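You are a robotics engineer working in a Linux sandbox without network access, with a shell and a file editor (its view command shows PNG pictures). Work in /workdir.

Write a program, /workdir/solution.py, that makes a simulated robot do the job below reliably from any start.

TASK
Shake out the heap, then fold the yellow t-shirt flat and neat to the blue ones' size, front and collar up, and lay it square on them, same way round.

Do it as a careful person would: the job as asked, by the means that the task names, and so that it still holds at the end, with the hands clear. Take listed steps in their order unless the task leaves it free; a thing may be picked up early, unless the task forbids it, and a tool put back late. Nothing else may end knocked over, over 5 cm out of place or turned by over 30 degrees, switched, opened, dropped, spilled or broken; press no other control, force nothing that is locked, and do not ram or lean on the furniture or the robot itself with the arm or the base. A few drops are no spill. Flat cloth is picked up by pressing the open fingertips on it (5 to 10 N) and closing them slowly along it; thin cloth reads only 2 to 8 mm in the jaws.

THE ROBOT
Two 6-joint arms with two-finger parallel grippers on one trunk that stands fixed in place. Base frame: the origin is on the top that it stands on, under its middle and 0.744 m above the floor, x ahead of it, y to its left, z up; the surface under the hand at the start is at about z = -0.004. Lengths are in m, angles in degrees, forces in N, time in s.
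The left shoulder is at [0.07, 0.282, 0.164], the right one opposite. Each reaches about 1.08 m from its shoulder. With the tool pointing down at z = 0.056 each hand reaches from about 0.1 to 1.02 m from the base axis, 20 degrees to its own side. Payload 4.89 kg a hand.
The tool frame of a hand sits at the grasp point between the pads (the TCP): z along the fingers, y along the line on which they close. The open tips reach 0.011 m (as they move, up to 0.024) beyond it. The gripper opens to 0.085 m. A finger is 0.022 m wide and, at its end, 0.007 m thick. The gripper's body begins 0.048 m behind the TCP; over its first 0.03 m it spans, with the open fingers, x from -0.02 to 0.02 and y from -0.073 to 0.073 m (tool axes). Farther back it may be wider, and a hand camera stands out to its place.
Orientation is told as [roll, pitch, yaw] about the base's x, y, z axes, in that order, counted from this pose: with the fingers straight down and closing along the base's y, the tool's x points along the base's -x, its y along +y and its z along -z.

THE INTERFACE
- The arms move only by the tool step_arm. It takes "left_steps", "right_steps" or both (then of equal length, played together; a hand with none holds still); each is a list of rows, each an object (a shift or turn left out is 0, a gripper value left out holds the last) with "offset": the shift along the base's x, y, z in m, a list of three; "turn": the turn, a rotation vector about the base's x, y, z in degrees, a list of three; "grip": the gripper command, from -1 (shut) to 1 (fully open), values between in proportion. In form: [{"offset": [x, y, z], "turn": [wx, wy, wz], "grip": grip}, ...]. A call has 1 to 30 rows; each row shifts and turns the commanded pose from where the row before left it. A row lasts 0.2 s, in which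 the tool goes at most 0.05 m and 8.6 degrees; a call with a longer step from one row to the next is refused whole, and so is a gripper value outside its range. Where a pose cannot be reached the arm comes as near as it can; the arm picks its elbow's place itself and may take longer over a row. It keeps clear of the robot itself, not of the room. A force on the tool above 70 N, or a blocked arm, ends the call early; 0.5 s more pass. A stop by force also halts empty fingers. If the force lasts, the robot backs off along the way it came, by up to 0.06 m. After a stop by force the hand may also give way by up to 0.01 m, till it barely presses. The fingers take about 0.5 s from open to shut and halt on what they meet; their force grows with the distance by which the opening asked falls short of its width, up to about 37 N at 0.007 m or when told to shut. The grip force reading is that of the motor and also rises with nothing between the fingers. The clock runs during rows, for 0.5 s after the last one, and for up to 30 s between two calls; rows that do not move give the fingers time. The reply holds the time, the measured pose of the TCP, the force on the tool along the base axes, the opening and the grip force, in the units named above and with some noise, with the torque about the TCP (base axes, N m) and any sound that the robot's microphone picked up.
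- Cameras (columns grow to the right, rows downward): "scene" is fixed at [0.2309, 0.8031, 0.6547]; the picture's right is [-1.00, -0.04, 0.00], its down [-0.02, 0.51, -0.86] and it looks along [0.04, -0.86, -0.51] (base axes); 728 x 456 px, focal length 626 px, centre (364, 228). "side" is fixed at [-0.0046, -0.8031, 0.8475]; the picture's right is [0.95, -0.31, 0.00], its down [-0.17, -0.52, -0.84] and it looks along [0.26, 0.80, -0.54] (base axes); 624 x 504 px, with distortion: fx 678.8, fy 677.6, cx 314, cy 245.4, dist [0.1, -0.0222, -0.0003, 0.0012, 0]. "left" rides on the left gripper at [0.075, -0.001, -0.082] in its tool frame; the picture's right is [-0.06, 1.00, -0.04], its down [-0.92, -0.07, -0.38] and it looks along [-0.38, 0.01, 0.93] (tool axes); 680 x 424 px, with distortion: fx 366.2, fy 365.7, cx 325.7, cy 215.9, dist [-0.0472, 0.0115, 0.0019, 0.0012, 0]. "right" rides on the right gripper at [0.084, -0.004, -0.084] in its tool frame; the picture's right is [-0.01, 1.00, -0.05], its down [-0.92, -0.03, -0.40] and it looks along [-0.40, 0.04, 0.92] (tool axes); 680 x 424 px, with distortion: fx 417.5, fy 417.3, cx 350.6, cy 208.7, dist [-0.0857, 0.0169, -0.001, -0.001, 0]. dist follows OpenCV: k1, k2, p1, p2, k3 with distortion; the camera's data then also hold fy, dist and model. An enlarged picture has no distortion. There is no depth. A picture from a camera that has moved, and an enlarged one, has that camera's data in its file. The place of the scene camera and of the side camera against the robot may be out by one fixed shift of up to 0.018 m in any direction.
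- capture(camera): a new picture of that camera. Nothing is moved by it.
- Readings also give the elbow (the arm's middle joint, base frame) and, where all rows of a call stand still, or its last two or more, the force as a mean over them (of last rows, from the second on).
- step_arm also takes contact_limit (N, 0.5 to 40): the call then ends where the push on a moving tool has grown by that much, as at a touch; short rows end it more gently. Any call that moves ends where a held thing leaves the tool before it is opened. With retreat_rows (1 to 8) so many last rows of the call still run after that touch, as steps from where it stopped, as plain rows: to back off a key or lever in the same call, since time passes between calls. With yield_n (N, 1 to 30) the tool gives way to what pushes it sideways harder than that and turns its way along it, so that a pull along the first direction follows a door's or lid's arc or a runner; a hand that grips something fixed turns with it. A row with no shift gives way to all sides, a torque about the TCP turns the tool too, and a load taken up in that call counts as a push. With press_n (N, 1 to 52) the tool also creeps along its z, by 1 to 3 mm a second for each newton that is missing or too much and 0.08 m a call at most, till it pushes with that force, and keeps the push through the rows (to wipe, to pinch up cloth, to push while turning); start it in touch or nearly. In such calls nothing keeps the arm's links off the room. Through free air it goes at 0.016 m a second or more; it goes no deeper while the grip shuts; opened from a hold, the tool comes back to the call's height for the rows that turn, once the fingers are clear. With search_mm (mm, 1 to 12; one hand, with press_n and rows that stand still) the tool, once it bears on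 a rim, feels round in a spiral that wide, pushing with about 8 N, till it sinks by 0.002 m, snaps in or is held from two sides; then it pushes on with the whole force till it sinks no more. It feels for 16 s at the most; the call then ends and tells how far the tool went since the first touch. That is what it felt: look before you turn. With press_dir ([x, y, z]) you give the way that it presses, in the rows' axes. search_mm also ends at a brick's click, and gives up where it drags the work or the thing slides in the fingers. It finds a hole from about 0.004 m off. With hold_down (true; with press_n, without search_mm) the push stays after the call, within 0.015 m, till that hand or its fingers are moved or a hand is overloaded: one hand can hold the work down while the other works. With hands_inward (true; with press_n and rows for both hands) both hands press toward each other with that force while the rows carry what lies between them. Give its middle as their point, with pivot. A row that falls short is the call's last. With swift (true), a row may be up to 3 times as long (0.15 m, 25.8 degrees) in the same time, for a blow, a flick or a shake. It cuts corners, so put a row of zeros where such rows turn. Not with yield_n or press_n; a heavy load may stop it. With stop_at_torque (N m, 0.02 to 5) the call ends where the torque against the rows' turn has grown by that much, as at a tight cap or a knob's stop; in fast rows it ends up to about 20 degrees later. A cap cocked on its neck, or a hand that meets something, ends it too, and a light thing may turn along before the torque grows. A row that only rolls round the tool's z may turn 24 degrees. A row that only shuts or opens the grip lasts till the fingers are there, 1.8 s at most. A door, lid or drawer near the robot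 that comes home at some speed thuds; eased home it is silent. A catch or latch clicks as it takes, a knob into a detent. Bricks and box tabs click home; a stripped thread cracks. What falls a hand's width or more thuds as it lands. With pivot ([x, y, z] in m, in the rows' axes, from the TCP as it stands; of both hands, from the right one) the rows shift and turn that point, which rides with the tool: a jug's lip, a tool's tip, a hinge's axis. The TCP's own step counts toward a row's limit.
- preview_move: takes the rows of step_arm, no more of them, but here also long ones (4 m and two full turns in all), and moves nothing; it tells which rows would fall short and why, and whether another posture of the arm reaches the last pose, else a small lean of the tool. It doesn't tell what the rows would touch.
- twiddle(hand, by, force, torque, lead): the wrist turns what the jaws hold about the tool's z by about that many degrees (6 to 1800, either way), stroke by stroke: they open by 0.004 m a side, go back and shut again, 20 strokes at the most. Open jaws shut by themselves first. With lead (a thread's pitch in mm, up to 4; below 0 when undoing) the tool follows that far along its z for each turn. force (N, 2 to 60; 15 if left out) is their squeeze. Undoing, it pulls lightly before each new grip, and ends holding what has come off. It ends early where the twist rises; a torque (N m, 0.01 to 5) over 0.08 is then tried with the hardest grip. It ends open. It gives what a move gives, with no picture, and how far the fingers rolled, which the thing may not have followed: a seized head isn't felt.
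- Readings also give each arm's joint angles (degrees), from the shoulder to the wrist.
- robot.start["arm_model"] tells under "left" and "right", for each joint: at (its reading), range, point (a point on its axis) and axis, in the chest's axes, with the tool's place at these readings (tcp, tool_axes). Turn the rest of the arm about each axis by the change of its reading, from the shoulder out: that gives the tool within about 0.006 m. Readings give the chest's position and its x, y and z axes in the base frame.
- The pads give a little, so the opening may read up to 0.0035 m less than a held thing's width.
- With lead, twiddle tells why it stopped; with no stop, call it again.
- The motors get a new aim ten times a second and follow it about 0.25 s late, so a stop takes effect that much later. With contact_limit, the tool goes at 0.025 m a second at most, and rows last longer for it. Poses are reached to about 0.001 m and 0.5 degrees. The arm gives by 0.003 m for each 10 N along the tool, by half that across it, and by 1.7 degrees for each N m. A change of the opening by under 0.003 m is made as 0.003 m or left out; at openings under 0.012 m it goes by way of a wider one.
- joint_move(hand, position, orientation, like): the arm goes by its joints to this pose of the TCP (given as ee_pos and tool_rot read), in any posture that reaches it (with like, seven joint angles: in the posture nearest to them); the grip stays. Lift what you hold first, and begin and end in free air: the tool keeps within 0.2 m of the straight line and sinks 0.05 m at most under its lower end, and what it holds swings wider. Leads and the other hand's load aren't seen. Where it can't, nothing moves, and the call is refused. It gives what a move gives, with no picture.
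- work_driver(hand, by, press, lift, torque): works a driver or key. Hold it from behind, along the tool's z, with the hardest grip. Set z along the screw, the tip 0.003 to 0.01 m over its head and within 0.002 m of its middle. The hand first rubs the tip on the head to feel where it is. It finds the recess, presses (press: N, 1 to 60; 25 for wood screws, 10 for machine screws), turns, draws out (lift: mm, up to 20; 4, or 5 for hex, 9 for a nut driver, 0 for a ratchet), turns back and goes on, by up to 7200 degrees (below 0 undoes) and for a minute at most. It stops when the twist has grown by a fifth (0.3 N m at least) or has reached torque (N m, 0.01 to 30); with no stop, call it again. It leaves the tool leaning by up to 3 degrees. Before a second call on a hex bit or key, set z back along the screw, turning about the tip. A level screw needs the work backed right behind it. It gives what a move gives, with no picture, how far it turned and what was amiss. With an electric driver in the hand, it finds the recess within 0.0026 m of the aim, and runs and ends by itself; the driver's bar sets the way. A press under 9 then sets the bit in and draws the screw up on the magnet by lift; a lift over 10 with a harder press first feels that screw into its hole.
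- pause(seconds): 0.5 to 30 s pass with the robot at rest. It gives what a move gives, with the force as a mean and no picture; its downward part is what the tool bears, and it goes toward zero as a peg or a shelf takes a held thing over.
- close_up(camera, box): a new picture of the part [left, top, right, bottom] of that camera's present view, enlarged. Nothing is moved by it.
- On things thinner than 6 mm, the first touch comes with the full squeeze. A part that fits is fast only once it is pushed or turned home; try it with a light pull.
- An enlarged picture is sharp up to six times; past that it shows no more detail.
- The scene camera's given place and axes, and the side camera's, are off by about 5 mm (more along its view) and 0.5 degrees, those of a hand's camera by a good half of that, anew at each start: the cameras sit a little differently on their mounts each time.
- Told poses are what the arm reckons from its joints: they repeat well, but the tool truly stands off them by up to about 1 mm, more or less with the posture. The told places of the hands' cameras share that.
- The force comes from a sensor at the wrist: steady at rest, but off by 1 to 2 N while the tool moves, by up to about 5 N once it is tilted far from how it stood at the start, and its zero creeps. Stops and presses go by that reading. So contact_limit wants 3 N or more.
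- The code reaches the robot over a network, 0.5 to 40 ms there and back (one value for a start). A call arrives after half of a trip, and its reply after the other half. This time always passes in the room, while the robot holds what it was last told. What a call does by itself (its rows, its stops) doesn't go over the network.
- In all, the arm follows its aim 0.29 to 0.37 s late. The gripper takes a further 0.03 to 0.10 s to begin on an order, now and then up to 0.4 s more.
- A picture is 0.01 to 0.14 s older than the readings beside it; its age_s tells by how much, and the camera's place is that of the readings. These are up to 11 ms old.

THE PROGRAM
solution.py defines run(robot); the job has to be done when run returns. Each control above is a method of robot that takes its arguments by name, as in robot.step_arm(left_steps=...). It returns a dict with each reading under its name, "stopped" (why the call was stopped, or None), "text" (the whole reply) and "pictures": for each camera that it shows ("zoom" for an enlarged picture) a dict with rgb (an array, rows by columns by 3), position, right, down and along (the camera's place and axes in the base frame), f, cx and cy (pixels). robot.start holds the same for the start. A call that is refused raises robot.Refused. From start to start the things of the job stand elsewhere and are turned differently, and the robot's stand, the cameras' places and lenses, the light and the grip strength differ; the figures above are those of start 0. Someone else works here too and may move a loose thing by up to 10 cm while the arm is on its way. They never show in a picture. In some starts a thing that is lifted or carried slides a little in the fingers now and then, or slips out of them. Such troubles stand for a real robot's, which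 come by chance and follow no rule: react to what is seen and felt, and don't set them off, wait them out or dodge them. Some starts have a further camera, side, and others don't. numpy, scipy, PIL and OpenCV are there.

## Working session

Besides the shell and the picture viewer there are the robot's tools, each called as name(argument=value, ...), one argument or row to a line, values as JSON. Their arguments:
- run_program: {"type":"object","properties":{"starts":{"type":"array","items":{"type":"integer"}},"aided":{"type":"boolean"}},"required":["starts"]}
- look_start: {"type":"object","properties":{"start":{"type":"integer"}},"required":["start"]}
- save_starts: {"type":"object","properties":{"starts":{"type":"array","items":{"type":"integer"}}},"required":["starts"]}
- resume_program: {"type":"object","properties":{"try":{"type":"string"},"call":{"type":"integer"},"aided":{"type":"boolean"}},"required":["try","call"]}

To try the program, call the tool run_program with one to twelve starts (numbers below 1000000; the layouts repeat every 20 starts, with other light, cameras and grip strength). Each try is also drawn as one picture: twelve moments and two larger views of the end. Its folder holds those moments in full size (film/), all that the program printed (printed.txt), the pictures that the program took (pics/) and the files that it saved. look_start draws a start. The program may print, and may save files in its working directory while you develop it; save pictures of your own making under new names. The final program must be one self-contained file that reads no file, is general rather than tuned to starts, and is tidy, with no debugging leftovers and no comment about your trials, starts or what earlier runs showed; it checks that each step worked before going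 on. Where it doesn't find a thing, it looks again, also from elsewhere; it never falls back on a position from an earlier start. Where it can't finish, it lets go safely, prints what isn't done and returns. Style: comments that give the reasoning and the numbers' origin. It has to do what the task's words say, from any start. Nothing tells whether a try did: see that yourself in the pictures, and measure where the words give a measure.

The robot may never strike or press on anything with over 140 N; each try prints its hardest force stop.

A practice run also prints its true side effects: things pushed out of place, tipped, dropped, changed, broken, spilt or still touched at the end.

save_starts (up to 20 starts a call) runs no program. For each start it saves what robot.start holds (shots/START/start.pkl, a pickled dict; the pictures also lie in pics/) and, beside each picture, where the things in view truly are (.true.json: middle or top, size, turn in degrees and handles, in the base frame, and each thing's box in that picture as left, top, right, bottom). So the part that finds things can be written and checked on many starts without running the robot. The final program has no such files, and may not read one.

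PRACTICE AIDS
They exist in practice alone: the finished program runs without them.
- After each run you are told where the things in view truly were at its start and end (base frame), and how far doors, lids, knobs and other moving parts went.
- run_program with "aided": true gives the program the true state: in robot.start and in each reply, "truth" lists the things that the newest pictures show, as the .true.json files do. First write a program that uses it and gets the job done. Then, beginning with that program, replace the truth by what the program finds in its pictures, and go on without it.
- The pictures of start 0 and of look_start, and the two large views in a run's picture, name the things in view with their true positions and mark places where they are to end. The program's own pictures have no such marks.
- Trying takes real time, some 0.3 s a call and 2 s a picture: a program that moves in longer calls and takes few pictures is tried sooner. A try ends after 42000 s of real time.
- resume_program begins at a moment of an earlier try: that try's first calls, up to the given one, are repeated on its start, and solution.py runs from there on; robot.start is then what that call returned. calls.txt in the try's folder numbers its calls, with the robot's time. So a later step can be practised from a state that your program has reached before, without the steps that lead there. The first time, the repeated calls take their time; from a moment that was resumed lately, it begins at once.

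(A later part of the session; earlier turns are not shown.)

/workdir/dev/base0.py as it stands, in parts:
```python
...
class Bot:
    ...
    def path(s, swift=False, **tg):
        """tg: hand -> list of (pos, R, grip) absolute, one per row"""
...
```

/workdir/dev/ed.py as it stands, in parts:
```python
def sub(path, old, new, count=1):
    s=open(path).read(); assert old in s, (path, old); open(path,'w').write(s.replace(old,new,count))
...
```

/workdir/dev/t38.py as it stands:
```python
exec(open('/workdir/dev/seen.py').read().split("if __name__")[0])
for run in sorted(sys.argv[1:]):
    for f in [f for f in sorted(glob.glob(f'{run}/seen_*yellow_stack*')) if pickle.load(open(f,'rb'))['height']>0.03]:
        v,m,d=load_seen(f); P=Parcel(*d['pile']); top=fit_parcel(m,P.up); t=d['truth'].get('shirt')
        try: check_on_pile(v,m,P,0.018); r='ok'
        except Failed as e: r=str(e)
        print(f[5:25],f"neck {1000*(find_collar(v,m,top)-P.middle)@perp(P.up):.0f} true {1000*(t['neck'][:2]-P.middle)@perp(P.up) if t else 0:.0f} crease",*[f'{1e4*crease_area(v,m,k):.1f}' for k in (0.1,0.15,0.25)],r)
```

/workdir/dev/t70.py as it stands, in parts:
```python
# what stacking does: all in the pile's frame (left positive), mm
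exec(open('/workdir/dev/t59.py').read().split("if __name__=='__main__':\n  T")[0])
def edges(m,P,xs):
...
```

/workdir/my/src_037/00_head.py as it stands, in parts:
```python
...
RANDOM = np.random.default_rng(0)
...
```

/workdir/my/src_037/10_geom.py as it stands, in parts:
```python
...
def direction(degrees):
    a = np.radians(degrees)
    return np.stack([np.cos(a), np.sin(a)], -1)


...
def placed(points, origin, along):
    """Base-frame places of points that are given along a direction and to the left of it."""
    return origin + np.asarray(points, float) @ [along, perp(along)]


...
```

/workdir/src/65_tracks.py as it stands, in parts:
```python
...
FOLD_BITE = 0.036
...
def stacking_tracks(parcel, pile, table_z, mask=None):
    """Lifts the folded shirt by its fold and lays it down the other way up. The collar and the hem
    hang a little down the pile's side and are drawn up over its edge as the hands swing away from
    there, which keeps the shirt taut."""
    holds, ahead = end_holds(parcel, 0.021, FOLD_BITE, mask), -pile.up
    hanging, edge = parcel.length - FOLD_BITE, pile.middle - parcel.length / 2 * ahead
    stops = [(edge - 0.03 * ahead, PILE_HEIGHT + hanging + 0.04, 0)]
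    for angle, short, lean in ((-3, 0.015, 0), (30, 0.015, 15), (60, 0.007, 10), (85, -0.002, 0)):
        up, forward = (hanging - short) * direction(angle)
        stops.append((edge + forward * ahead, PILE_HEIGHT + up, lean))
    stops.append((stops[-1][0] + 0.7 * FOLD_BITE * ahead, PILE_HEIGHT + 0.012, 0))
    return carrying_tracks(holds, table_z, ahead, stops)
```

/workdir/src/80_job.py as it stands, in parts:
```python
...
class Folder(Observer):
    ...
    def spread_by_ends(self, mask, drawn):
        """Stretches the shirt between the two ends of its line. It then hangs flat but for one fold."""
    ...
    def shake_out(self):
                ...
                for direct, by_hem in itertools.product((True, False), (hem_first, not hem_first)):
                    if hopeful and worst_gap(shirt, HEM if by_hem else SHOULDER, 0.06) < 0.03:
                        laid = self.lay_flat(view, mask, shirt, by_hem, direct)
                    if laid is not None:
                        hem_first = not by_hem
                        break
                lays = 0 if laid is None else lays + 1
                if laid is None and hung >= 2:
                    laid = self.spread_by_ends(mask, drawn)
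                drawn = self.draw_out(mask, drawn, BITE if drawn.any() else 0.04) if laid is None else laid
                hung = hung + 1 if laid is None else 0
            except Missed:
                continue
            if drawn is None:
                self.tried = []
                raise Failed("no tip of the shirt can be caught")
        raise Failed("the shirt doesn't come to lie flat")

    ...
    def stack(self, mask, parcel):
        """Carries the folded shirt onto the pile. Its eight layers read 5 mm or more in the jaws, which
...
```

```bash
cd /workdir && for r in 196 185 184; do echo $r; grep -E '>>|ready_to' runs/037_start$r/log.txt | cut -c1-110 | head -40; done
```

```text
196
[   40   24.9 #14] >> calibrate left [0.156, 0.128]
[   46   29.7 #18] >> calibrate right [0.156, 0.128]
[   52   36.0 #22] >> free_the_hands
[   55   38.0 #24] >> draw_out [0.0, 0.0] 0.04
[  252   58.4 #33] >> draw_out [0.0, 1.0] 0.028
[  376   79.8 #42] >> spread_by_ends [0.259, -0.966]
[  590  114.9 #53] == ready_to_fold False cpu 0.0
[  590  114.9 #53] >> lay_flat [[0.322, 0.224], [0.762, -0.648], 0.991, '<(168,)>', '<(168,)>'] False True
[  865  165.0 #64] == ready_to_fold False cpu 0.0
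[  865  165.0 #64] >> lay_flat [[0.441, 0.33], [-0.072, -0.997], 0.985, '<(168,)>', '<(168,)>'] True True
[  865  165.0 #64] >> lay_flat [[0.441, 0.33], [-0.072, -0.997], 0.985, '<(168,)>', '<(168,)>'] False True
[ 1026  188.7 #76] == ready_to_fold False cpu 0.0
[ 1026  188.7 #76] >> lay_flat [[0.419, 0.331], [-0.002, -1.0], 0.989, '<(168,)>', '<(168,)>'] True True
[ 1026  188.7 #76] >> lay_flat [[0.419, 0.331], [-0.002, -1.0], 0.989, '<(168,)>', '<(168,)>'] False True
[ 1195  213.6 #89] == ready_to_fold True cpu 0.2
[ 1195  213.6 #89] >> fold [[0.431, 0.33], [-0.043, -0.999], 0.987, '<(168,)>', '<(168,)>']
[ 1671  303.5 #132] >> stack [[0.438, 0.237], [0.07, 0.998], 0.217, 0.188]
[ 2076  344.8 #163] >> free_the_hands
[ 2078  346.3 #165] >> draw_out [0.0, 0.0] 0.04
[ 2186  360.1 #174] >> draw_out [0.0, 0.0] 0.04
[ 2270  383.4 #187] >> draw_out [0.0, 1.0] 0.028
[ 2352  394.4 #196] >> draw_out [0.0, 1.0] 0.028
[ 2493  411.4 #206] >> spread_by_ends [0.5, -0.866]
[ 2637  430.7 #217] >> draw_out [1.0, -0.017] 0.028
[ 2765  451.5 #228] >> draw_out [0.0, 1.0] 0.028
[ 2887  471.1 #238] >> spread_by_ends [0.5, -0.866]
[ 3043  493.6 #250] == ready_to_fold False cpu 0.0
[ 3043  493.6 #250] >> draw_out [1.0, -0.017] 0.028
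[ 3149  511.1 #259] >> draw_out [0.5, -0.866] 0.028
[ 3301  532.2 #269] >> spread_by_ends [0.259, -0.966]
[ 3460  554.2 #282] >> draw_out [1.0, -0.017] 0.028
[ 3583  572.6 #293] >> draw_out [0.5, -0.866] 0.028
[ 3720  590.8 #304] >> spread_by_ends [0.259, -0.966]
[ 3873  612.0 #317] >> draw_out [1.0, -0.017] 0.028
[ 3964  632.0 #328] >> draw_out [0.259, -0.966] 0.028
[ 4060  652.6 #339] >> spread_by_ends [-0.0, -1.0]
[ 4163  674.9 #352] >> draw_out [1.0, -0.017] 0.028
[ 4267  694.6 #362] >> draw_out [0.0, 1.0] 0.028
[ 4376  716.0 #372] >> spread_by_ends [0.259, -0.966]
[ 4490  735.3 #383] >> free_the_hands
185
[   28   17.4 #14] >> calibrate left [0.276, 0.153]
[   33   22.1 #18] >> calibrate right [0.276, 0.153]
[   38   27.6 #22] >> free_the_hands
[   41   28.8 #24] >> draw_out [0.0, 0.0] 0.04
[  239   47.4 #33] >> draw_out [0.707, 0.707] 0.028
[  384   68.2 #42] >> spread_by_ends [-0.707, -0.707]
[  610  107.5 #55] >> draw_out [-0.854, 0.52] 0.028
[  743  128.6 #64] >> draw_out [-0.707, -0.707] 0.028
[  870  147.9 #73] >> spread_by_ends [-0.707, -0.707]
[ 1001  170.2 #84] >> draw_out [-0.854, 0.52] 0.028
[ 1113  189.5 #93] >> draw_out [0.866, 0.5] 0.028
[ 1233  208.7 #102] >> spread_by_ends [-0.707, -0.707]
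[ 1386  235.9 #113] >> draw_out [-0.854, 0.52] 0.028
[ 1504  256.7 #122] >> draw_out [-0.707, -0.707] 0.028
[ 1655  276.7 #131] >> spread_by_ends [0.707, 0.707]
[ 1852  297.1 #142] >> draw_out [0.964, 0.268] 0.028
[ 2005  317.6 #152] >> draw_out [-0.707, -0.707] 0.028
[ 2141  337.0 #161] >> spread_by_ends [0.866, 0.5]
[ 2288  357.5 #172] == ready_to_fold False cpu 0.0
[ 2288  357.5 #172] >> lay_flat [[0.369, 0.072], [-0.302, 0.953], 0.987, '<(168,)>', '<(168,)>'] False True
[ 2513  408.5 #184] == ready_to_fold False cpu 0.0
[ 2513  408.5 #184] >> lay_flat [[0.366, -0.021], [0.296, 0.955], 1.004, '<(168,)>', '<(168,)>'] True True
[ 2682  435.1 #196] == ready_to_fold True cpu 0.2
[ 2682  435.1 #196] >> fold [[0.172, 0.137], [1.0, 0.02], 1.02, '<(168,)>', '<(168,)>']
[ 3136  524.6 #237] >> stack [[0.267, 0.14], [-0.997, -0.078], 0.223, 0.18]
184
[   29   18.6 #12] >> calibrate left [0.177, -0.026]
[   35   23.8 #16] >> calibrate right [0.177, -0.026]
[   40   28.9 #20] >> free_the_hands
[   47   32.7 #22] >> draw_out [0.0, 0.0] 0.04
[  236   54.1 #31] >> draw_out [0.259, -0.966] 0.028
[  354   72.8 #40] >> spread_by_ends [-0.0, -1.0]
[  409   72.8 #40] >> draw_out [-0.0, -1.0] 0.028
[  542  109.8 #49] >> spread_by_ends [-0.259, 0.966]
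[  711  131.1 #60] >> draw_out [0.992, 0.127] 0.028
[  834  150.0 #69] >> draw_out [-0.259, 0.966] 0.028
[  947  167.9 #78] >> spread_by_ends [-0.259, 0.966]
[ 1104  189.7 #90] == ready_to_fold False cpu 0.0
[ 1104  189.7 #90] >> lay_flat [[0.596, 0.165], [-0.981, -0.192], 1.017, '<(168,)>', '<(168,)>'] True True
[ 1362  242.3 #102] == ready_to_fold False cpu 0.0
[ 1362  242.3 #102] >> lay_flat [[0.249, 0.293], [0.16, -0.987], 1.011, '<(168,)>', '<(168,)>'] False True
[ 1526  268.4 #113] == ready_to_fold False cpu 0.0
[ 1526  268.4 #113] >> lay_flat [[0.184, -0.052], [0.506, 0.863], 1.006, '<(168,)>', '<(168,)>'] True True
[ 1694  292.1 #125] == ready_to_fold True cpu 0.1
[ 1694  292.1 #125] >> fold [[0.182, -0.053], [0.599, 0.801], 1.011, '<(168,)>', '<(168,)>']
[ 2303  389.8 #169] >> stack [[0.227, 0.028], [-0.609, -0.793], 0.223, 0.168]
[ 2691  442.6 #202] >> free_the_hands
[ 2694  445.0 #204] >> draw_out [0.0, 0.0] 0.04
[ 2886  468.1 #215] == ready_to_fold False cpu 0.0
[ 2886  468.1 #215] >> draw_out [0.259, -0.966] 0.028
[ 3024  489.2 #225] == ready_to_fold False cpu 0.0
[ 3025  489.2 #225] >> spread_by_ends [0.259, -0.966]
[ 3205  511.5 #237] == ready_to_fold False cpu 0.0
[ 3205  511.5 #237] >> lay_flat [[0.253, 0.205], [0.889, -0.457], 0.939, '<(168,)>', '<(168,)>'] False True
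[ 3358  534.7 #249] == ready_to_fold True cpu 0.2
[ 3358  534.7 #249] >> fold [[0.174, 0.033], [0.671, 0.741], 0.998, '<(168,)>', '<(168,)>']
[ 3817  623.2 #290] >> stack [[0.233, 0.106], [-0.636, -0.772], 0.221, 0.173]
```

```bash
cd /workdir && python3 dev/seen.py 6 0.33 0.8 $(ls runs/037_start196/seen_*yellow* | awk -F'seen_' '{n=substr($2,1,3)+0; if(n>=190) print}') && echo ok
```

```text
ok
```

View /workdir/my/m.png

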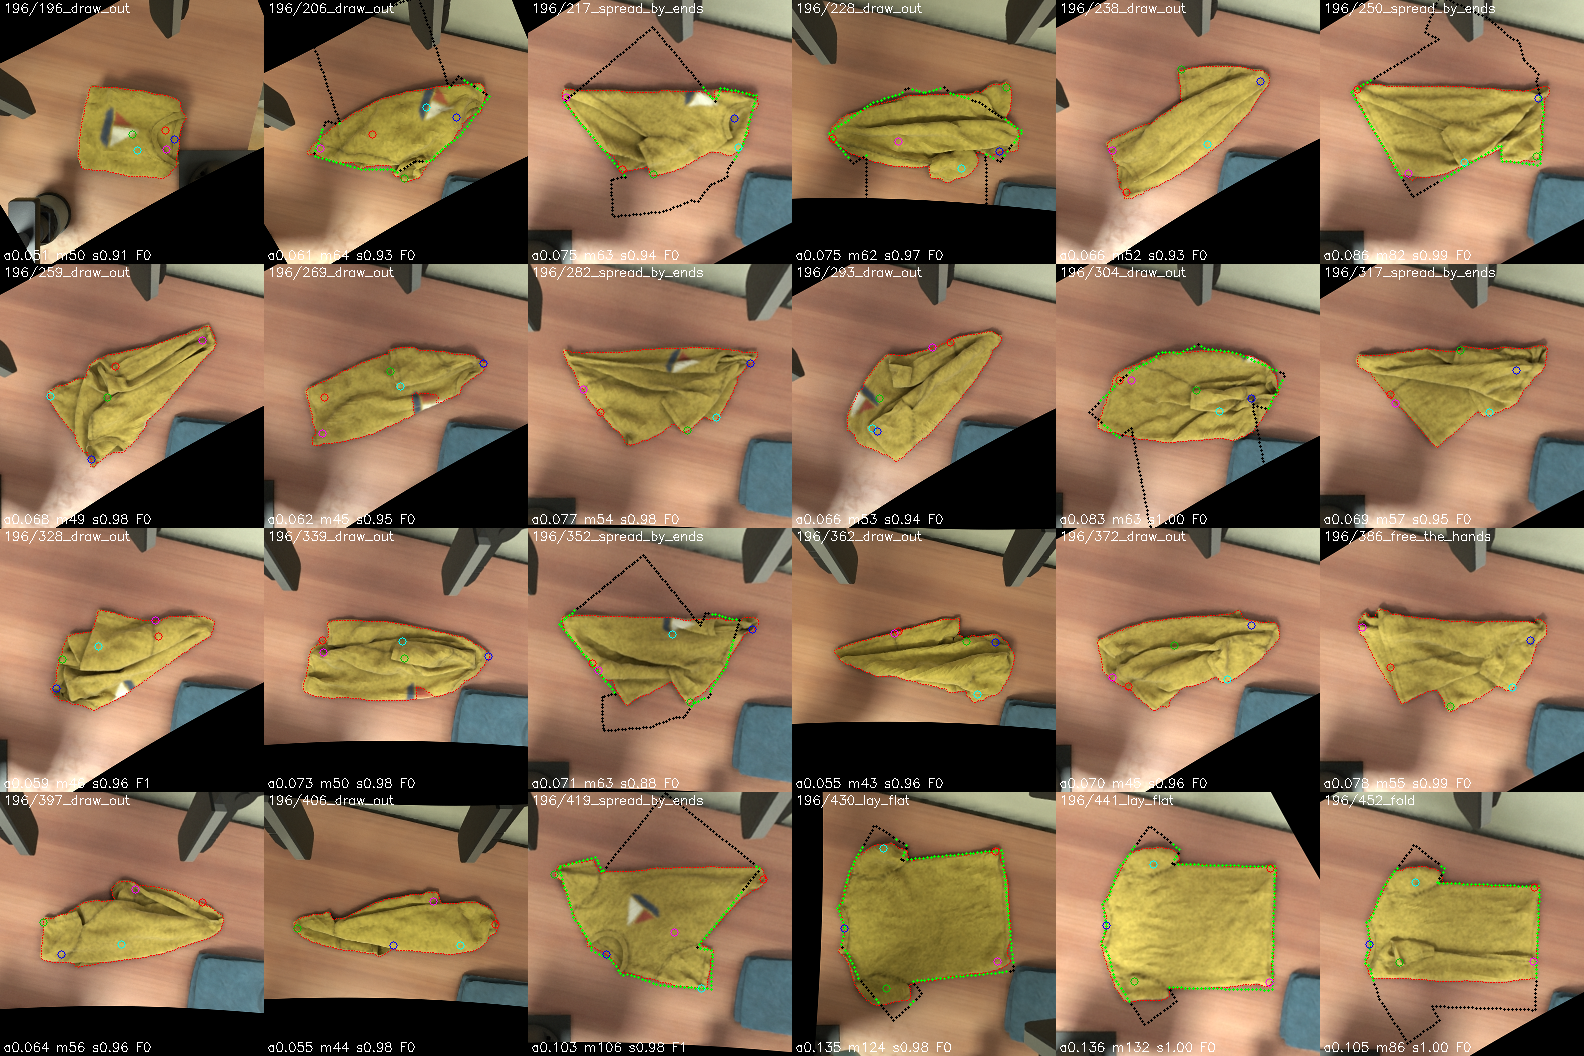

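```bash
cd /workdir && cat > /tmp/e2.py <<'EOF'
import sys; sys.path.insert(0,'/workdir/dev')
from ed import *
sub('src/80_job.py','''                    laid = self.spread_by_ends(mask, drawn)
''','''                    laid = self.spread_by_ends(mask, drawn)
                if laid is None and not hung:  # two hands have laid it badly, so it starts over from another tip
                    drawn = placed(drawn, 0, direction(RANDOM.choice([-35, 35])))
''')
EOF
python3 /tmp/e2.py; python3 dev/t70.py runs/036_* runs/037_*
```

```text
140     1  -124    -0    14   -11     4     3    26   112   -10     9    20     1     2     2    -4     1   -11    -4    69   -69    71   -56
142     1   -93    -4    11    -9    -1     1    25    43    -5    -4     2     1    -1    -2     2    14     8   -18    67   -67    69   -67
143     1     9    -6   -16    -7    -2    -3    34    90   -18    -5     5     1     2     1     3    13     7    -7    65   -68    65   -69
144    -1   -46   -15   -28   -15    14   -12    23    99   -25    -2    15    -2    -7   -12     4     5    -6    -7   -72    64   -57    63
145    -1    16    11    -5    -3   -25    21    72    86     9    22    30     4    -1    -2     9    23    21    -2    70   -75    70   -76
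146    -1   -26    -1    -4    -2    14   -10    61    84   -15   -10    -5    -2     1     5    -0     8    -3    -2    68   -70    70   -69
148    -1   -50     0    -8     2    -6    -6    58   102    -3     2     8    -2    -3    -7    -2    17    12   -16    65   -75    67   -74
152    -1   -22    -6     4   -16     9    29    35   135   -10    18    29     3     5     4    10    19    10     1    67   -68    69   -68
154    -1  -148    -8    -9    -9     2     5    56    83   -19   -16    -8     0    -1    -3     4    20     5    -4    61   -70    61   -68
157     1   -90    11    13     8    -4     8    49    72     1     0    11    -5     1    10     1     4    -2   -13    72   -70    74   -62
159     1   -79    -4    14   -10    -2    -4    33   108   -16    -3    13    -2     0     4     5    12     1    -2    68   -71    69   -57
168     1   -52    -4    -2   -11    -4    -9    35    88   -17    -6     5    -1    -6   -10     5    17     7     2    66   -70    68   -71
168    -1   -49     2    -1    -7    -2   -12    63    96    -1    -2     2    -3    -5    -7    -3     6     0    -9    72   -71    73   -72
169     1   -47    10    -4   -22   -20    11    44   118     2    14    26    -4   -10   -10     4    16     3     2    72   -76    74   -75
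169     1   -52     8    21   -10    -8     8    68   140    -5     9    33     5     5     5     1    17     7    -6    73   -72    75   -70
171     1   -32     3   -13     2    -4    -0    53    73    -1     6     1    -2     3     6     2    25     9   -14    67   -71    67   -70
171     1   -34    -9    17   -18     4     0    21    49   -14   -17   -23    -5     0     0    -1    16     1    -7    66   -65    66   -67
175     1     2    10   -11    -3     7     3    67    89     4     9    10    -3    -1     1    -5    10     3   -17    74   -73    75   -73
175     1  -152    -7    15    -5     1   -14    30   107   -15    -6    12    -1     1    -4     4    12     8     1   -67    66   -62    67
178     1   -62     6    -3   -11    -4   -10    75    93    -3     4     9    -4    -7   -10     2    18     6    -7    72   -71    73   -70
178     1   -67    -1     6    -7    -8    -3    18    62    -8    -6    -6    -2    -1    -5     5    12    -1    -3    65   -72    67   -70
184    -1   -40    -4   -18    -7     3    -7    25   120   -10    12    26    -3    -7    -8    -1    11    -1     0   -67    68   -63    68
184     1   -38     1     2   -22     3    -3    51   127    -4    13    27    -2    -2     1    -4     9    -8   -11   -74    65   -67    70
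185     1     2     5    -7   -17     1   -11    21    66    -1     9    17    -5    -8    -9    -6     8    -1   -10    74   -68    74   -68
187     1   -10     4     7   -10   -17     4    63    95    -7     6    11    -1    -5    -8    -2    17    -1    -8    70   -67    72   -64
187     1   -17    13    -4     1    -1     8    40    97    -5     7    16    -0     0     3    -6     9    -3   -15    76   -71    77   -67
190    -1   -90    10     7    -4     1    16    69   135     5    15    23    -1    -1     5     3    11     3   -11    74   -74    81   -67
190     1   -92     6     4     2    -9     7    33    59     2     7     6    -2     4     1    -8    12    -2   -23    72   -68    76   -65
193     1   -82     5    -4     9   -10     2    16    71     2     9     7    -4     1     5    -7    10    -4   -14    73   -71    75   -65
193     1   -84    10    -9   -13   -10   -13    52   116     1    14    22     1    -3    -4    -3     8    -5   -12    75   -73    78   -69
196     1    -4    11   -13     5   -26    17    58    47     9     6     2    -0    -2    -3    -2     6     5   -19    78   -76    77   -76
    first  turn    dW neck0 dneck  hem0  dhem  gap0  gap1 Wfold  Wmid  Wcol mfold  mmid  mcol    lo    hi neckx  hemx    l0    r0    l1    r1
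avg     0   -53     2    -1    -7    -3     1    44    92    -6     4    11    -1    -1    -2     0    12     2    -8    52   -53    54   -51
std     1    42     7    11     8     9    10    18    26     9     9    13     2     4     6     4     6     7     7    47    46    45    46
```

```bash
cd /workdir && cat > /tmp/e3.py <<'EOF'
import sys; sys.path.insert(0,'/workdir/dev')
from ed import *
sub('src/65_tracks.py','''    hanging, edge = parcel.length - FOLD_BITE, pile.middle - parcel.length / 2 * ahead
''','''    hanging = parcel.length - FOLD_BITE
    edge = pile.middle - (parcel.length / 2 - 0.004) * ahead  # the collar's tips stand out by twice that much
''')
EOF
python3 /tmp/e3.py; sh dev/build.sh dev/res.py && timeout 500 python3 dev/fake2.py runs/036_start140 2>&1 | tail -15; python3 - <<'EOF'
import pickle,glob
f=sorted(glob.glob('/workdir/runs/037_start169/cap_*stack.pkl'))[-1]
for t in pickle.load(open(f,'rb'))['truth']: print(t)
EOF
```

```text
runs/036_start140 72 ['l0.0', 'l0.0', 'r3.4', 'r1.0']
{'name': 'yellow t-shirt', 'centre': [0.396, -0.253, 0.044], 'corners': [[0.325, -0.352, 0.033], [0.507, -0.334, 0.041], [0.47, -0.134, 0.037], [0.286, -0.196, 0.047]], 'top_z': 0.068, 'own_corners': [[0.49, -0.161, 0.035], [0.506, -0.301, 0.044], [0.419, -0.209, 0.042], [0.387, -0.246, 0.054]], 'lies_open': 0.28, 'neck': [0.508, -0.217, 0.036]}
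{'name': 'folded blue t-shirt', 'centre': [0.405, -0.256, 0.023], 'corners': [[0.313, -0.352, 0.019], [0.515, -0.324, 0.028], [0.468, -0.143, 0.03], [0.278, -0.218, 0.025]], 'top_z': 0.034}
{'name': 'folded blue t-shirt', 'centre': [0.398, -0.251, 0.004], 'corners': [[0.302, -0.344, 0.005], [0.503, -0.325, 0.011], [0.496, -0.164, 0.01], [0.273, -0.208, 0.007]], 'top_z': 0.014}
```

run_program(
  starts=[200,201,202,203,204,205,206,208,209,212,214,219],
  aided=true,
)

```text
start 200: the program ran to its end; ended at 257 s after 110 calls; force stops 0; side effects: none; picture: runs/040_start200/film.png
truly, at the start (base frame, m): yellow t-shirt middle [0.184, 0.101, 0.026], its own corners (two of the hem, then the upper outer ends) [[0.154, 0.086, 0.004], [0.18, 0.083, -0.003], [0.253, 0.024, -0.003], [0.144, 0.197, -0.003]], the middle of its top edge [0.225, 0.124, -0.002], 22% lying open
truly, at the end (base frame, m): yellow t-shirt middle [0.285, -0.331, 0.047], its own corners (two of the hem, then the upper outer ends) [[0.379, -0.323, 0.042], [0.372, -0.399, 0.047], [0.294, -0.302, 0.045], [0.298, -0.359, 0.047]], the middle of its top edge [0.388, -0.372, 0.043], 26% lying open; folded blue t-shirt middle [0.311, -0.333, 0.025]; folded blue t-shirt middle [0.306, -0.326, 0.005]
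Trying again: the shirt's edges are off those of the pile
Not done: the shirt doesn't lie neatly folded on the pile: the shirt's edges are off those of the pile

start 201: the program ran to its end; ended at 314 s after 138 calls; force stops 0; side effects: none; picture: runs/040_start201/film.png
truly, at the start (base frame, m): yellow t-shirt middle [0.038, 0.154, 0.025], its own corners (two of the hem, then the upper outer ends) [[0.013, 0.132, 0.003], [0.039, 0.135, -0.004], [0.125, 0.096, -0.005], [-0.024, 0.237, -0.004]], the middle of its top edge [0.073, 0.186, -0.004], 22% lying open; folded blue t-shirt middle [0.368, -0.078, 0.024]; folded blue t-shirt middle [0.366, -0.07, 0.004]
truly, at the end (base frame, m): yellow t-shirt middle [0.36, -0.063, 0.045], its own corners (two of the hem, then the upper outer ends) [[0.465, -0.082, 0.042], [0.409, -0.183, 0.055], [0.393, -0.05, 0.039], [0.375, -0.088, 0.05]], the middle of its top edge [0.449, -0.125, 0.039], 28% lying open; folded blue t-shirt middle [0.368, -0.078, 0.023]; folded blue t-shirt middle [0.366, -0.07, 0.004]
Trying again: the folded shirt isn't smooth
Trying again: the folded shirt measures 0.210 by 0.199 m, not 0.210 by 0.175 m
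Not done: the shirt doesn't lie neatly folded on the pile: the folded shirt measures 0.211 by 0.205 m, not 0.210 by 0.175 m

start 202: the program ran to its end; ended at 291 s after 137 calls; force stops 0; side effects: none; picture: runs/040_start202/film.png
truly, at the start (base frame, m): yellow t-shirt middle [0.254, -0.08, 0.028], its own corners (two of the hem, then the upper outer ends) [[0.224, -0.097, 0.006], [0.251, -0.099, -0.001], [0.326, -0.156, -0.001], [0.21, 0.014, -0.001]], the middle of its top edge [0.294, -0.056, 0.0], 21% lying open; folded blue t-shirt middle [0.467, -0.372, 0.028]; folded blue t-shirt middle [0.465, -0.364, 0.008]
truly, at the end (base frame, m): yellow t-shirt middle [0.46, -0.359, 0.051], its own corners (two of the hem, then the upper outer ends) [[0.571, -0.374, 0.051], [0.53, -0.439, 0.045], [0.494, -0.355, 0.048], [0.455, -0.424, 0.047]], the middle of its top edge [0.566, -0.415, 0.042], 27% lying open; folded blue t-shirt middle [0.467, -0.372, 0.027]; folded blue t-shirt middle [0.465, -0.364, 0.007]

start 203: the program ran to its end; ended at 358 s after 166 calls; force stops 0; side effects: none; picture: runs/040_start203/film.png
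truly, at the start (base frame, m): yellow t-shirt middle [0.151, -0.04, 0.024], its own corners (two of the hem, then the upper outer ends) [[0.118, -0.049, 0.002], [0.143, -0.058, -0.005], [0.201, -0.131, -0.005], [0.133, 0.062, -0.004]], the middle of its top edge [0.196, -0.027, -0.004], 21% lying open; folded blue t-shirt middle [0.411, -0.348, 0.024]; folded blue t-shirt middle [0.404, -0.343, 0.004]
truly, at the end (base frame, m): yellow t-shirt middle [0.402, -0.346, 0.046], its own corners (two of the hem, then the upper outer ends) [[0.503, -0.296, 0.045], [0.504, -0.376, 0.044], [0.408, -0.367, 0.041], [0.409, -0.349, 0.053]], the middle of its top edge [0.513, -0.339, 0.036], 26% lying open; folded blue t-shirt middle [0.41, -0.348, 0.023]; folded blue t-shirt middle [0.404, -0.343, 0.003]

start 204: the program ran to its end; ended at 321 s after 131 calls; force stops 0; side effects: none; picture: runs/040_start204/film.png
truly, at the start (base frame, m): yellow t-shirt middle [0.178, -0.03, 0.023], its own corners (two of the hem, then the upper outer ends) [[0.146, -0.041, 0.001], [0.172, -0.048, -0.006], [0.236, -0.117, -0.007], [0.152, 0.07, -0.006]], the middle of its top edge [0.222, -0.013, -0.006], 22% lying open; folded blue t-shirt middle [0.289, -0.276, 0.022]; folded blue t-shirt middle [0.282, -0.272, 0.002]
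truly, at the end (base frame, m): yellow t-shirt middle [0.267, -0.283, 0.045], its own corners (two of the hem, then the upper outer ends) [[0.363, -0.223, 0.04], [0.371, -0.303, 0.053], [0.272, -0.229, 0.042], [0.301, -0.342, 0.047]], the middle of its top edge [0.377, -0.254, 0.044], 25% lying open; folded blue t-shirt middle [0.289, -0.276, 0.021]; folded blue t-shirt middle [0.282, -0.272, 0.002]

start 205: the program ran to its end; ended at 338 s after 158 calls; force stops 0; side effects: none; picture: runs/040_start205/film.png
truly, at the start (base frame, m): yellow t-shirt middle [0.276, 0.149, 0.027], its own corners (two of the hem, then the upper outer ends) [[0.243, 0.142, 0.005], [0.267, 0.132, -0.002], [0.322, 0.056, -0.002], [0.262, 0.252, -0.002]], the middle of its top edge [0.321, 0.161, -0.002], 22% lying open; folded blue t-shirt middle [0.476, -0.171, 0.027]; folded blue t-shirt middle [0.469, -0.167, 0.007]
truly, at the end (base frame, m): yellow t-shirt middle [0.451, -0.168, 0.047], its own corners (two of the hem, then the upper outer ends) [[0.545, -0.111, 0.051], [0.554, -0.187, 0.045], [0.479, -0.112, 0.045], [0.469, -0.174, 0.047]], the middle of its top edge [0.554, -0.13, 0.052], 26% lying open; folded blue t-shirt middle [0.474, -0.176, 0.025]; folded blue t-shirt middle [0.469, -0.169, 0.006]
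Trying again: the shirt's edges are off those of the pile
Not done: the shirt doesn't lie neatly folded on the pile: the shirt's edges are off those of the pile

start 206: the program ran to its end; ended at 385 s after 176 calls; force stops 0; side effects: none; picture: runs/040_start206/film.png
truly, at the start (base frame, m): yellow t-shirt middle [0.162, 0.035, 0.03], its own corners (two of the hem, then the upper outer ends) [[0.128, 0.031, 0.008], [0.152, 0.018, 0.001], [0.198, -0.063, 0.001], [0.16, 0.138, 0.001]], the middle of its top edge [0.209, 0.041, 0.001], 21% lying open; folded blue t-shirt middle [0.392, -0.256, 0.03]; folded blue t-shirt middle [0.384, -0.255, 0.009]
truly, at the end (base frame, m): yellow t-shirt middle [0.385, -0.261, 0.054], its own corners (two of the hem, then the upper outer ends) [[0.422, -0.186, 0.057], [0.479, -0.249, 0.044], [0.357, -0.201, 0.057], [0.441, -0.261, 0.052]], the middle of its top edge [0.494, -0.2, 0.041], 27% lying open; folded blue t-shirt middle [0.392, -0.256, 0.029]; folded blue t-shirt middle [0.384, -0.255, 0.009]
Trying again: the collar isn't in the middle
Not done: the shirt doesn't lie neatly folded on the pile: the collar isn't in the middle

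start 208: the program ran to its end; ended at 363 s after 150 calls; force stops 0; side effects: none; picture: runs/040_start208/film.png
truly, at the start (base frame, m): yellow t-shirt middle [0.153, -0.19, 0.023], its own corners (two of the hem, then the upper outer ends) [[0.136, -0.219, 0.0], [0.16, -0.208, -0.007], [0.254, -0.219, -0.007], [0.069, -0.131, -0.006]], the middle of its top edge [0.176, -0.149, -0.006], 22% lying open; folded blue t-shirt middle [0.439, -0.317, 0.022]; folded blue t-shirt middle [0.431, -0.319, 0.002]
truly, at the end (base frame, m): yellow t-shirt middle [0.431, -0.324, 0.044], its own corners (two of the hem, then the upper outer ends) [[0.431, -0.218, 0.04], [0.499, -0.257, 0.034], [0.479, -0.316, 0.04], [0.407, -0.279, 0.041]], the middle of its top edge [0.49, -0.229, 0.034], 26% lying open; folded blue t-shirt middle [0.44, -0.317, 0.021]; folded blue t-shirt middle [0.431, -0.319, 0.002]

start 209: the program ran to its end; ended at 296 s after 124 calls; force stops 0; side effects: none; picture: runs/040_start209/film.png
truly, at the start (base frame, m): yellow t-shirt middle [0.232, 0.018, 0.025], its own corners (two of the hem, then the upper outer ends) [[0.198, 0.013, 0.002], [0.223, 0.002, -0.004], [0.274, -0.077, -0.005], [0.222, 0.122, -0.004]], the middle of its top edge [0.278, 0.028, -0.004], 21% lying open; folded blue t-shirt middle [0.405, -0.255, 0.024]; folded blue t-shirt middle [0.398, -0.251, 0.004]
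truly, at the end (base frame, m): yellow t-shirt middle [0.395, -0.258, 0.045], its own corners (two of the hem, then the upper outer ends) [[0.488, -0.179, 0.033], [0.499, -0.278, 0.043], [0.426, -0.217, 0.045], [0.44, -0.29, 0.042]], the middle of its top edge [0.507, -0.241, 0.036], 27% lying open; folded blue t-shirt middle [0.405, -0.255, 0.023]; folded blue t-shirt middle [0.398, -0.252, 0.004]

start 212: the program ran to its end; ended at 332 s after 148 calls; force stops 0; side effects: none; picture: runs/040_start212/film.png
truly, at the start (base frame, m): yellow t-shirt middle [0.223, -0.007, 0.026], its own corners (two of the hem, then the upper outer ends) [[0.191, -0.019, 0.004], [0.217, -0.026, -0.003], [0.283, -0.092, -0.003], [0.194, 0.092, -0.002]], the middle of its top edge [0.266, 0.011, -0.002], 21% lying open; folded blue t-shirt middle [0.441, -0.254, 0.026]; folded blue t-shirt middle [0.437, -0.246, 0.006]
truly, at the end (base frame, m): yellow t-shirt middle [0.432, -0.243, 0.048], its own corners (two of the hem, then the upper outer ends) [[0.537, -0.252, 0.041], [0.514, -0.306, 0.041], [0.436, -0.259, 0.042], [0.466, -0.237, 0.052]], the middle of its top edge [0.534, -0.279, 0.038], 25% lying open; folded blue t-shirt middle [0.441, -0.254, 0.025]; folded blue t-shirt middle [0.437, -0.246, 0.005]

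start 214: the program ran to its end; ended at 491 s after 226 calls; force stops 0; side effects: none; picture: runs/040_start214/film.png
truly, at the start (base frame, m): yellow t-shirt middle [0.197, 0.119, 0.024], its own corners (two of the hem, then the upper outer ends) [[0.165, 0.107, 0.002], [0.191, 0.101, -0.005], [0.256, 0.034, -0.006], [0.168, 0.219, -0.005]], the middle of its top edge [0.24, 0.137, -0.005], 22% lying open; folded blue t-shirt middle [0.326, -0.213, 0.023]
truly, at the end (base frame, m): yellow t-shirt middle [0.335, 0.14, -0.003], its own corners (two of the hem, then the upper outer ends) [[0.312, 0.418, -0.005], [0.575, 0.257, 0.008], [0.409, -0.062, -0.003], [0.146, 0.118, -0.006]], the middle of its top edge [0.237, -0.027, -0.005], 90% lying open; folded blue t-shirt middle [0.326, -0.213, 0.023]; folded blue t-shirt middle [0.332, -0.207, 0.003]
Trying again: the shirt doesn't come to lie flat

start 219: the program ran to its end; ended at 256 s after 108 calls; force stops 0; side effects: none; picture: runs/040_start219/film.png
truly, at the start (base frame, m): yellow t-shirt middle [0.203, 0.072, 0.021], its own corners (two of the hem, then the upper outer ends) [[0.175, 0.054, -0.001], [0.201, 0.053, -0.008], [0.279, 0.0, -0.008], [0.156, 0.164, -0.008]], the middle of its top edge [0.243, 0.098, -0.008], 21% lying open; folded blue t-shirt middle [0.239, -0.192, 0.02]; folded blue t-shirt middle [0.234, -0.185, 0.0]
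truly, at the end (base frame, m): yellow t-shirt middle [0.219, -0.189, 0.043], its own corners (two of the hem, then the upper outer ends) [[0.339, -0.163, 0.039], [0.302, -0.24, 0.037], [0.235, -0.182, 0.047], [0.227, -0.257, 0.043]], the middle of its top edge [0.324, -0.233, 0.033], 25% lying open; folded blue t-shirt middle [0.239, -0.193, 0.019]; folded blue t-shirt middle [0.234, -0.186, 0.0]
Trying again: the collar isn't in the middle
Not done: the shirt doesn't lie neatly folded on the pile: the collar isn't in the middle
```

```bash
cd /workdir; python3 dev/t70.py runs/040_*; python3 dev/t38.py runs/040_*; python3 dev/t68.py runs/040_*
```

```text
200    -1   -68     4    -3   -16     5   -17    46    75    -2     5    -5    -1   -10   -15   -13    -2   -17   -32    71   -70    82   -61
201     1   114    16    -2     8   -24    16    63   115    10    23    16     2     5     5    -5     6    -7   -13   -71    86   -70    80
202    -1  -112     4     9     5    11     2    20    77   -17    -8    15     8    13     5    -3    14     6   -12    73   -68    73   -68
203     1   110     2     4    -6     2     0    28    80    -7     2    13     0    -0     3     1    10     2    -7    72   -72    72   -72
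204    -1   -52     1     7    -7    -8     2    31    80    -8     8    13    -1    -2     5    -9    -1   -11   -23   -74    71   -66    71
205     1   -65     7    13    19    -4    18    37    77     2     7    18    -1     8    15   -13     2   -17   -24    64   -71    67   -70
206     1   -20    10   -25     4    -6    -2    64    85     2    10     3     1     2    -2    -0    16    15   -30    74   -70    74   -69
208     1   -56    -0    15   -11     8    12    42    78   -10     6    15    -3    -1    -2    -3     7     2   -19    67   -70    67   -70
209     1    87     5    -3    -8    -8    11    12    99    -1     5    20    -2    -4    -2    -2     9     2    -9    71   -72    70   -74
212     1   -25   -13     4     4   -15    19    35    59   -20   -10    -4    -2     2     5    -6     5    -5   -13    64   -63    65   -63
219    -1   -81    -9    -4   -15     1     9    18    84   -19    -3     5    -3    -8    -4    -7     2    -8   -20    68   -66    66   -54
    first  turn    dW neck0 dneck  hem0  dhem  gap0  gap1 Wfold  Wmid  Wcol mfold  mmid  mcol    lo    hi neckx  hemx    l0    r0    l1    r1
avg     0   -15     2     1    -2    -3     6    36    83    -6     4    10    -0     0     1    -6     6    -3   -18    44   -42    45   -41
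std     1    77     8    10    10    10    10    16    14     9     9     8     3     6     7     5     6     9     8    55    57    54    55
040_start200/seen_10 neck -19 true -19 crease 22.4 13.0 0.4 the shirt's edges are off those of the pile
040_start200/seen_10 neck -21 true -19 crease 30.2 19.6 7.0 the shirt's edges are off those of the pile
040_start201/seen_13 neck 2 true 5 crease 44.6 14.6 0.4 the folded shirt measures 0.210 by 0.199 m, not 0.210 by 0.175 m
040_start201/seen_13 neck 1 true 5 crease 35.4 5.6 0.0 the folded shirt measures 0.211 by 0.205 m, not 0.210 by 0.175 m
040_start202/seen_13 neck 18 true 14 crease 33.7 14.1 2.5 ok
040_start203/seen_16 neck 1 true -2 crease 19.3 3.6 0.0 ok
040_start204/seen_12 neck -10 true 0 crease 24.0 11.0 2.6 ok
040_start205/seen_15 neck 29 true 32 crease 17.0 7.8 1.9 the shirt's edges are off those of the pile
040_start205/seen_15 neck 28 true 32 crease 21.5 11.5 5.5 the shirt's edges are off those of the pile
040_start206/seen_17 neck -25 true -21 crease 24.8 13.4 6.7 the collar isn't in the middle
040_start206/seen_17 neck -28 true -21 crease 24.4 12.2 4.8 the collar isn't in the middle
040_start208/seen_14 neck -9 true 4 crease 20.2 3.9 0.0 ok
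040_start209/seen_12 neck -5 true -12 crease 29.9 14.1 2.1 ok
040_start212/seen_14 neck 6 true 8 crease 13.6 0.1 0.0 ok
040_start219/seen_10 neck -27 true -19 crease 26.0 9.8 2.3 the collar isn't in the middle
040_start219/seen_10 neck -30 true -19 crease 30.5 13.6 3.9 the collar isn't in the middle
```

View /workdir/my/m.png

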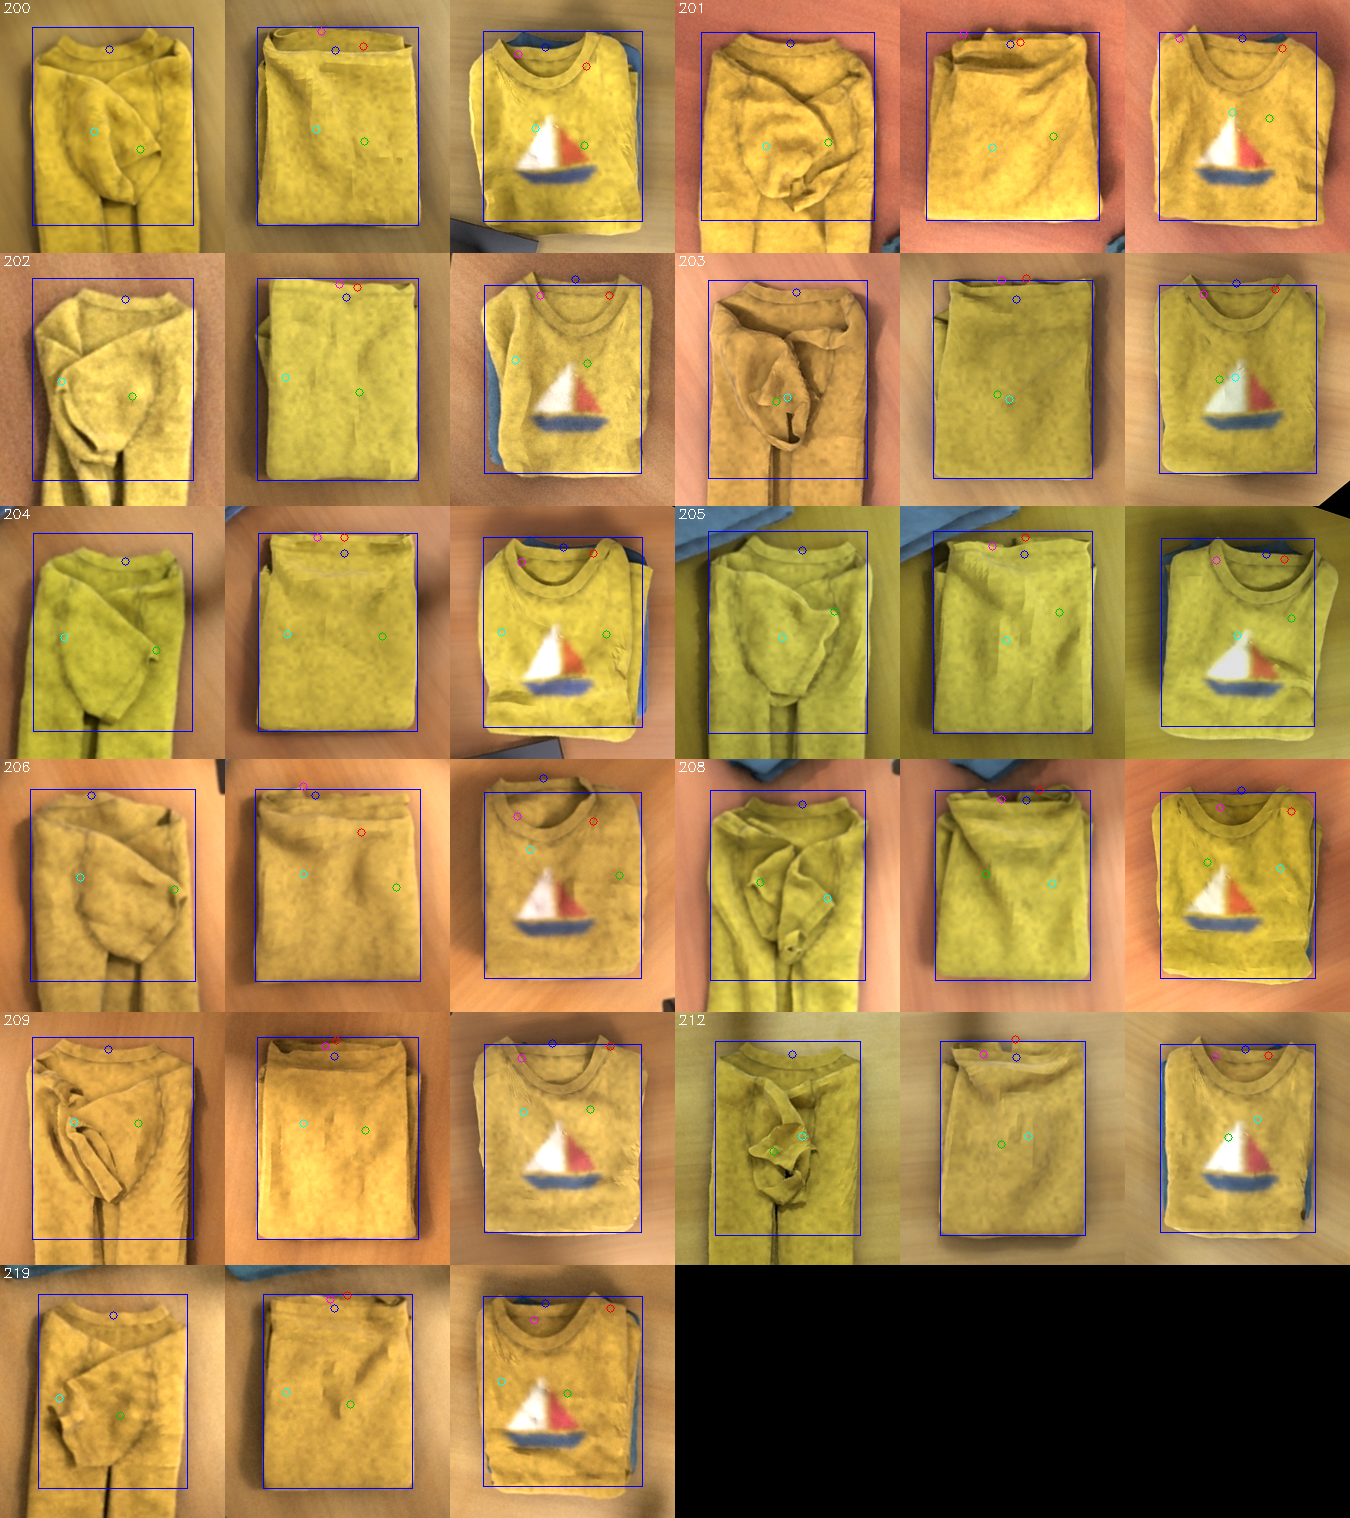

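```bash
cd /workdir && grep -E '>>|ready_to|!!|pinch' runs/040_start214/log.txt | cut -c1-130; python3 dev/seen.py 6 0.33 0.8 $(ls runs/040_start214/seen_*yellow*) && echo ok
```

```text
[   29   16.9 #12] >> calibrate left [0.196, 0.124]
[   34   21.9 #16] >> calibrate right [0.196, 0.124]
[   40   27.5 #20] >> free_the_hands
[   42   28.7 #22] >> draw_out [0.0, 0.0] 0.04
[  102   36.6 #25] == pinch True cpu 0.1
[  218   50.2 #31] >> draw_out [-0.707, -0.707] 0.028
[  244   55.7 #34] == pinch True cpu 0.0
[  342   68.3 #40] >> spread_by_ends [0.259, -0.966]
[  476   97.3 #43] == pinch True cpu 0.0
[  598  110.6 #51] >> draw_out [0.936, -0.353] 0.028
[  638  117.2 #54] == pinch True cpu 0.0
[  770  129.4 #60] >> draw_out [-0.259, 0.966] 0.028
[  810  137.7 #63] == pinch True cpu 0.1
[  931  151.5 #69] >> spread_by_ends [-0.707, -0.707]
[  988  161.4 #73] == pinch True cpu 0.1
[ 1146  176.1 #81] >> draw_out [0.652, 0.758] 0.028
[ 1177  182.0 #84] == pinch True cpu 0.0
[ 1286  194.8 #90] >> draw_out [-0.707, -0.707] 0.028
[ 1348  202.2 #95] == pinch True cpu 0.0
[ 1445  213.8 #101] >> spread_by_ends [0.259, -0.966]
[ 1500  221.5 #104] == pinch True cpu 0.0
[ 1622  236.2 #112] >> draw_out [0.936, -0.353] 0.028
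[ 1650  243.6 #115] == pinch True cpu 0.0
[ 1731  255.0 #121] >> draw_out [0.259, -0.966] 0.028
[ 1758  260.4 #124] == pinch True cpu 0.0
[ 1854  272.6 #130] >> spread_by_ends [0.707, 0.707]
[ 1889  278.6 #133] == pinch True cpu 0.0
[ 2014  292.0 #141] >> draw_out [0.936, -0.353] 0.028
[ 2051  301.4 #146] == pinch False cpu 0.0
[ 2051  301.4 #146] !! draw_out Missed()
[ 2054  303.6 #148] >> draw_out [0.969, 0.247] 0.028
[ 2078  309.4 #151] == pinch True cpu 0.0
[ 2155  321.4 #157] >> draw_out [0.259, -0.966] 0.028
[ 2172  326.8 #160] == pinch True cpu 0.0
[ 2236  338.9 #166] >> spread_by_ends [-0.259, 0.966]
[ 2269  345.8 #169] == pinch True cpu 0.0
[ 2340  359.6 #177] == ready_to_fold False cpu 0.0
[ 2340  359.6 #177] >> lay_flat [[0.352, 0.028], [0.537, 0.844], 0.969, '<(168,)>', '<(168,)>'] False True
[ 2439  395.6 #180] == pinch True cpu 0.0
[ 2550  410.6 #188] == ready_to_fold False cpu 0.0
[ 2550  410.6 #188] >> lay_flat [[0.261, -0.006], [0.511, 0.86], 1.001, '<(168,)>', '<(168,)>'] True True
[ 2586  423.4 #193] == pinch True cpu 0.0
[ 2735  441.9 #201] == ready_to_fold False cpu 0.0
[ 2735  441.9 #201] >> lay_flat [[0.234, -0.012], [0.502, 0.865], 0.996, '<(168,)>', '<(168,)>'] False True
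[ 2777  451.1 #204] == pinch True cpu 0.0
[ 2877  465.5 #212] == ready_to_fold False cpu 0.0
[ 2877  465.5 #212] >> lay_flat [[0.235, -0.025], [0.453, 0.892], 1.02, '<(168,)>', '<(168,)>'] True True
[ 2910  475.2 #217] == pinch True cpu 0.0
[ 2993  487.4 #223] >> free_the_hands
ok
```

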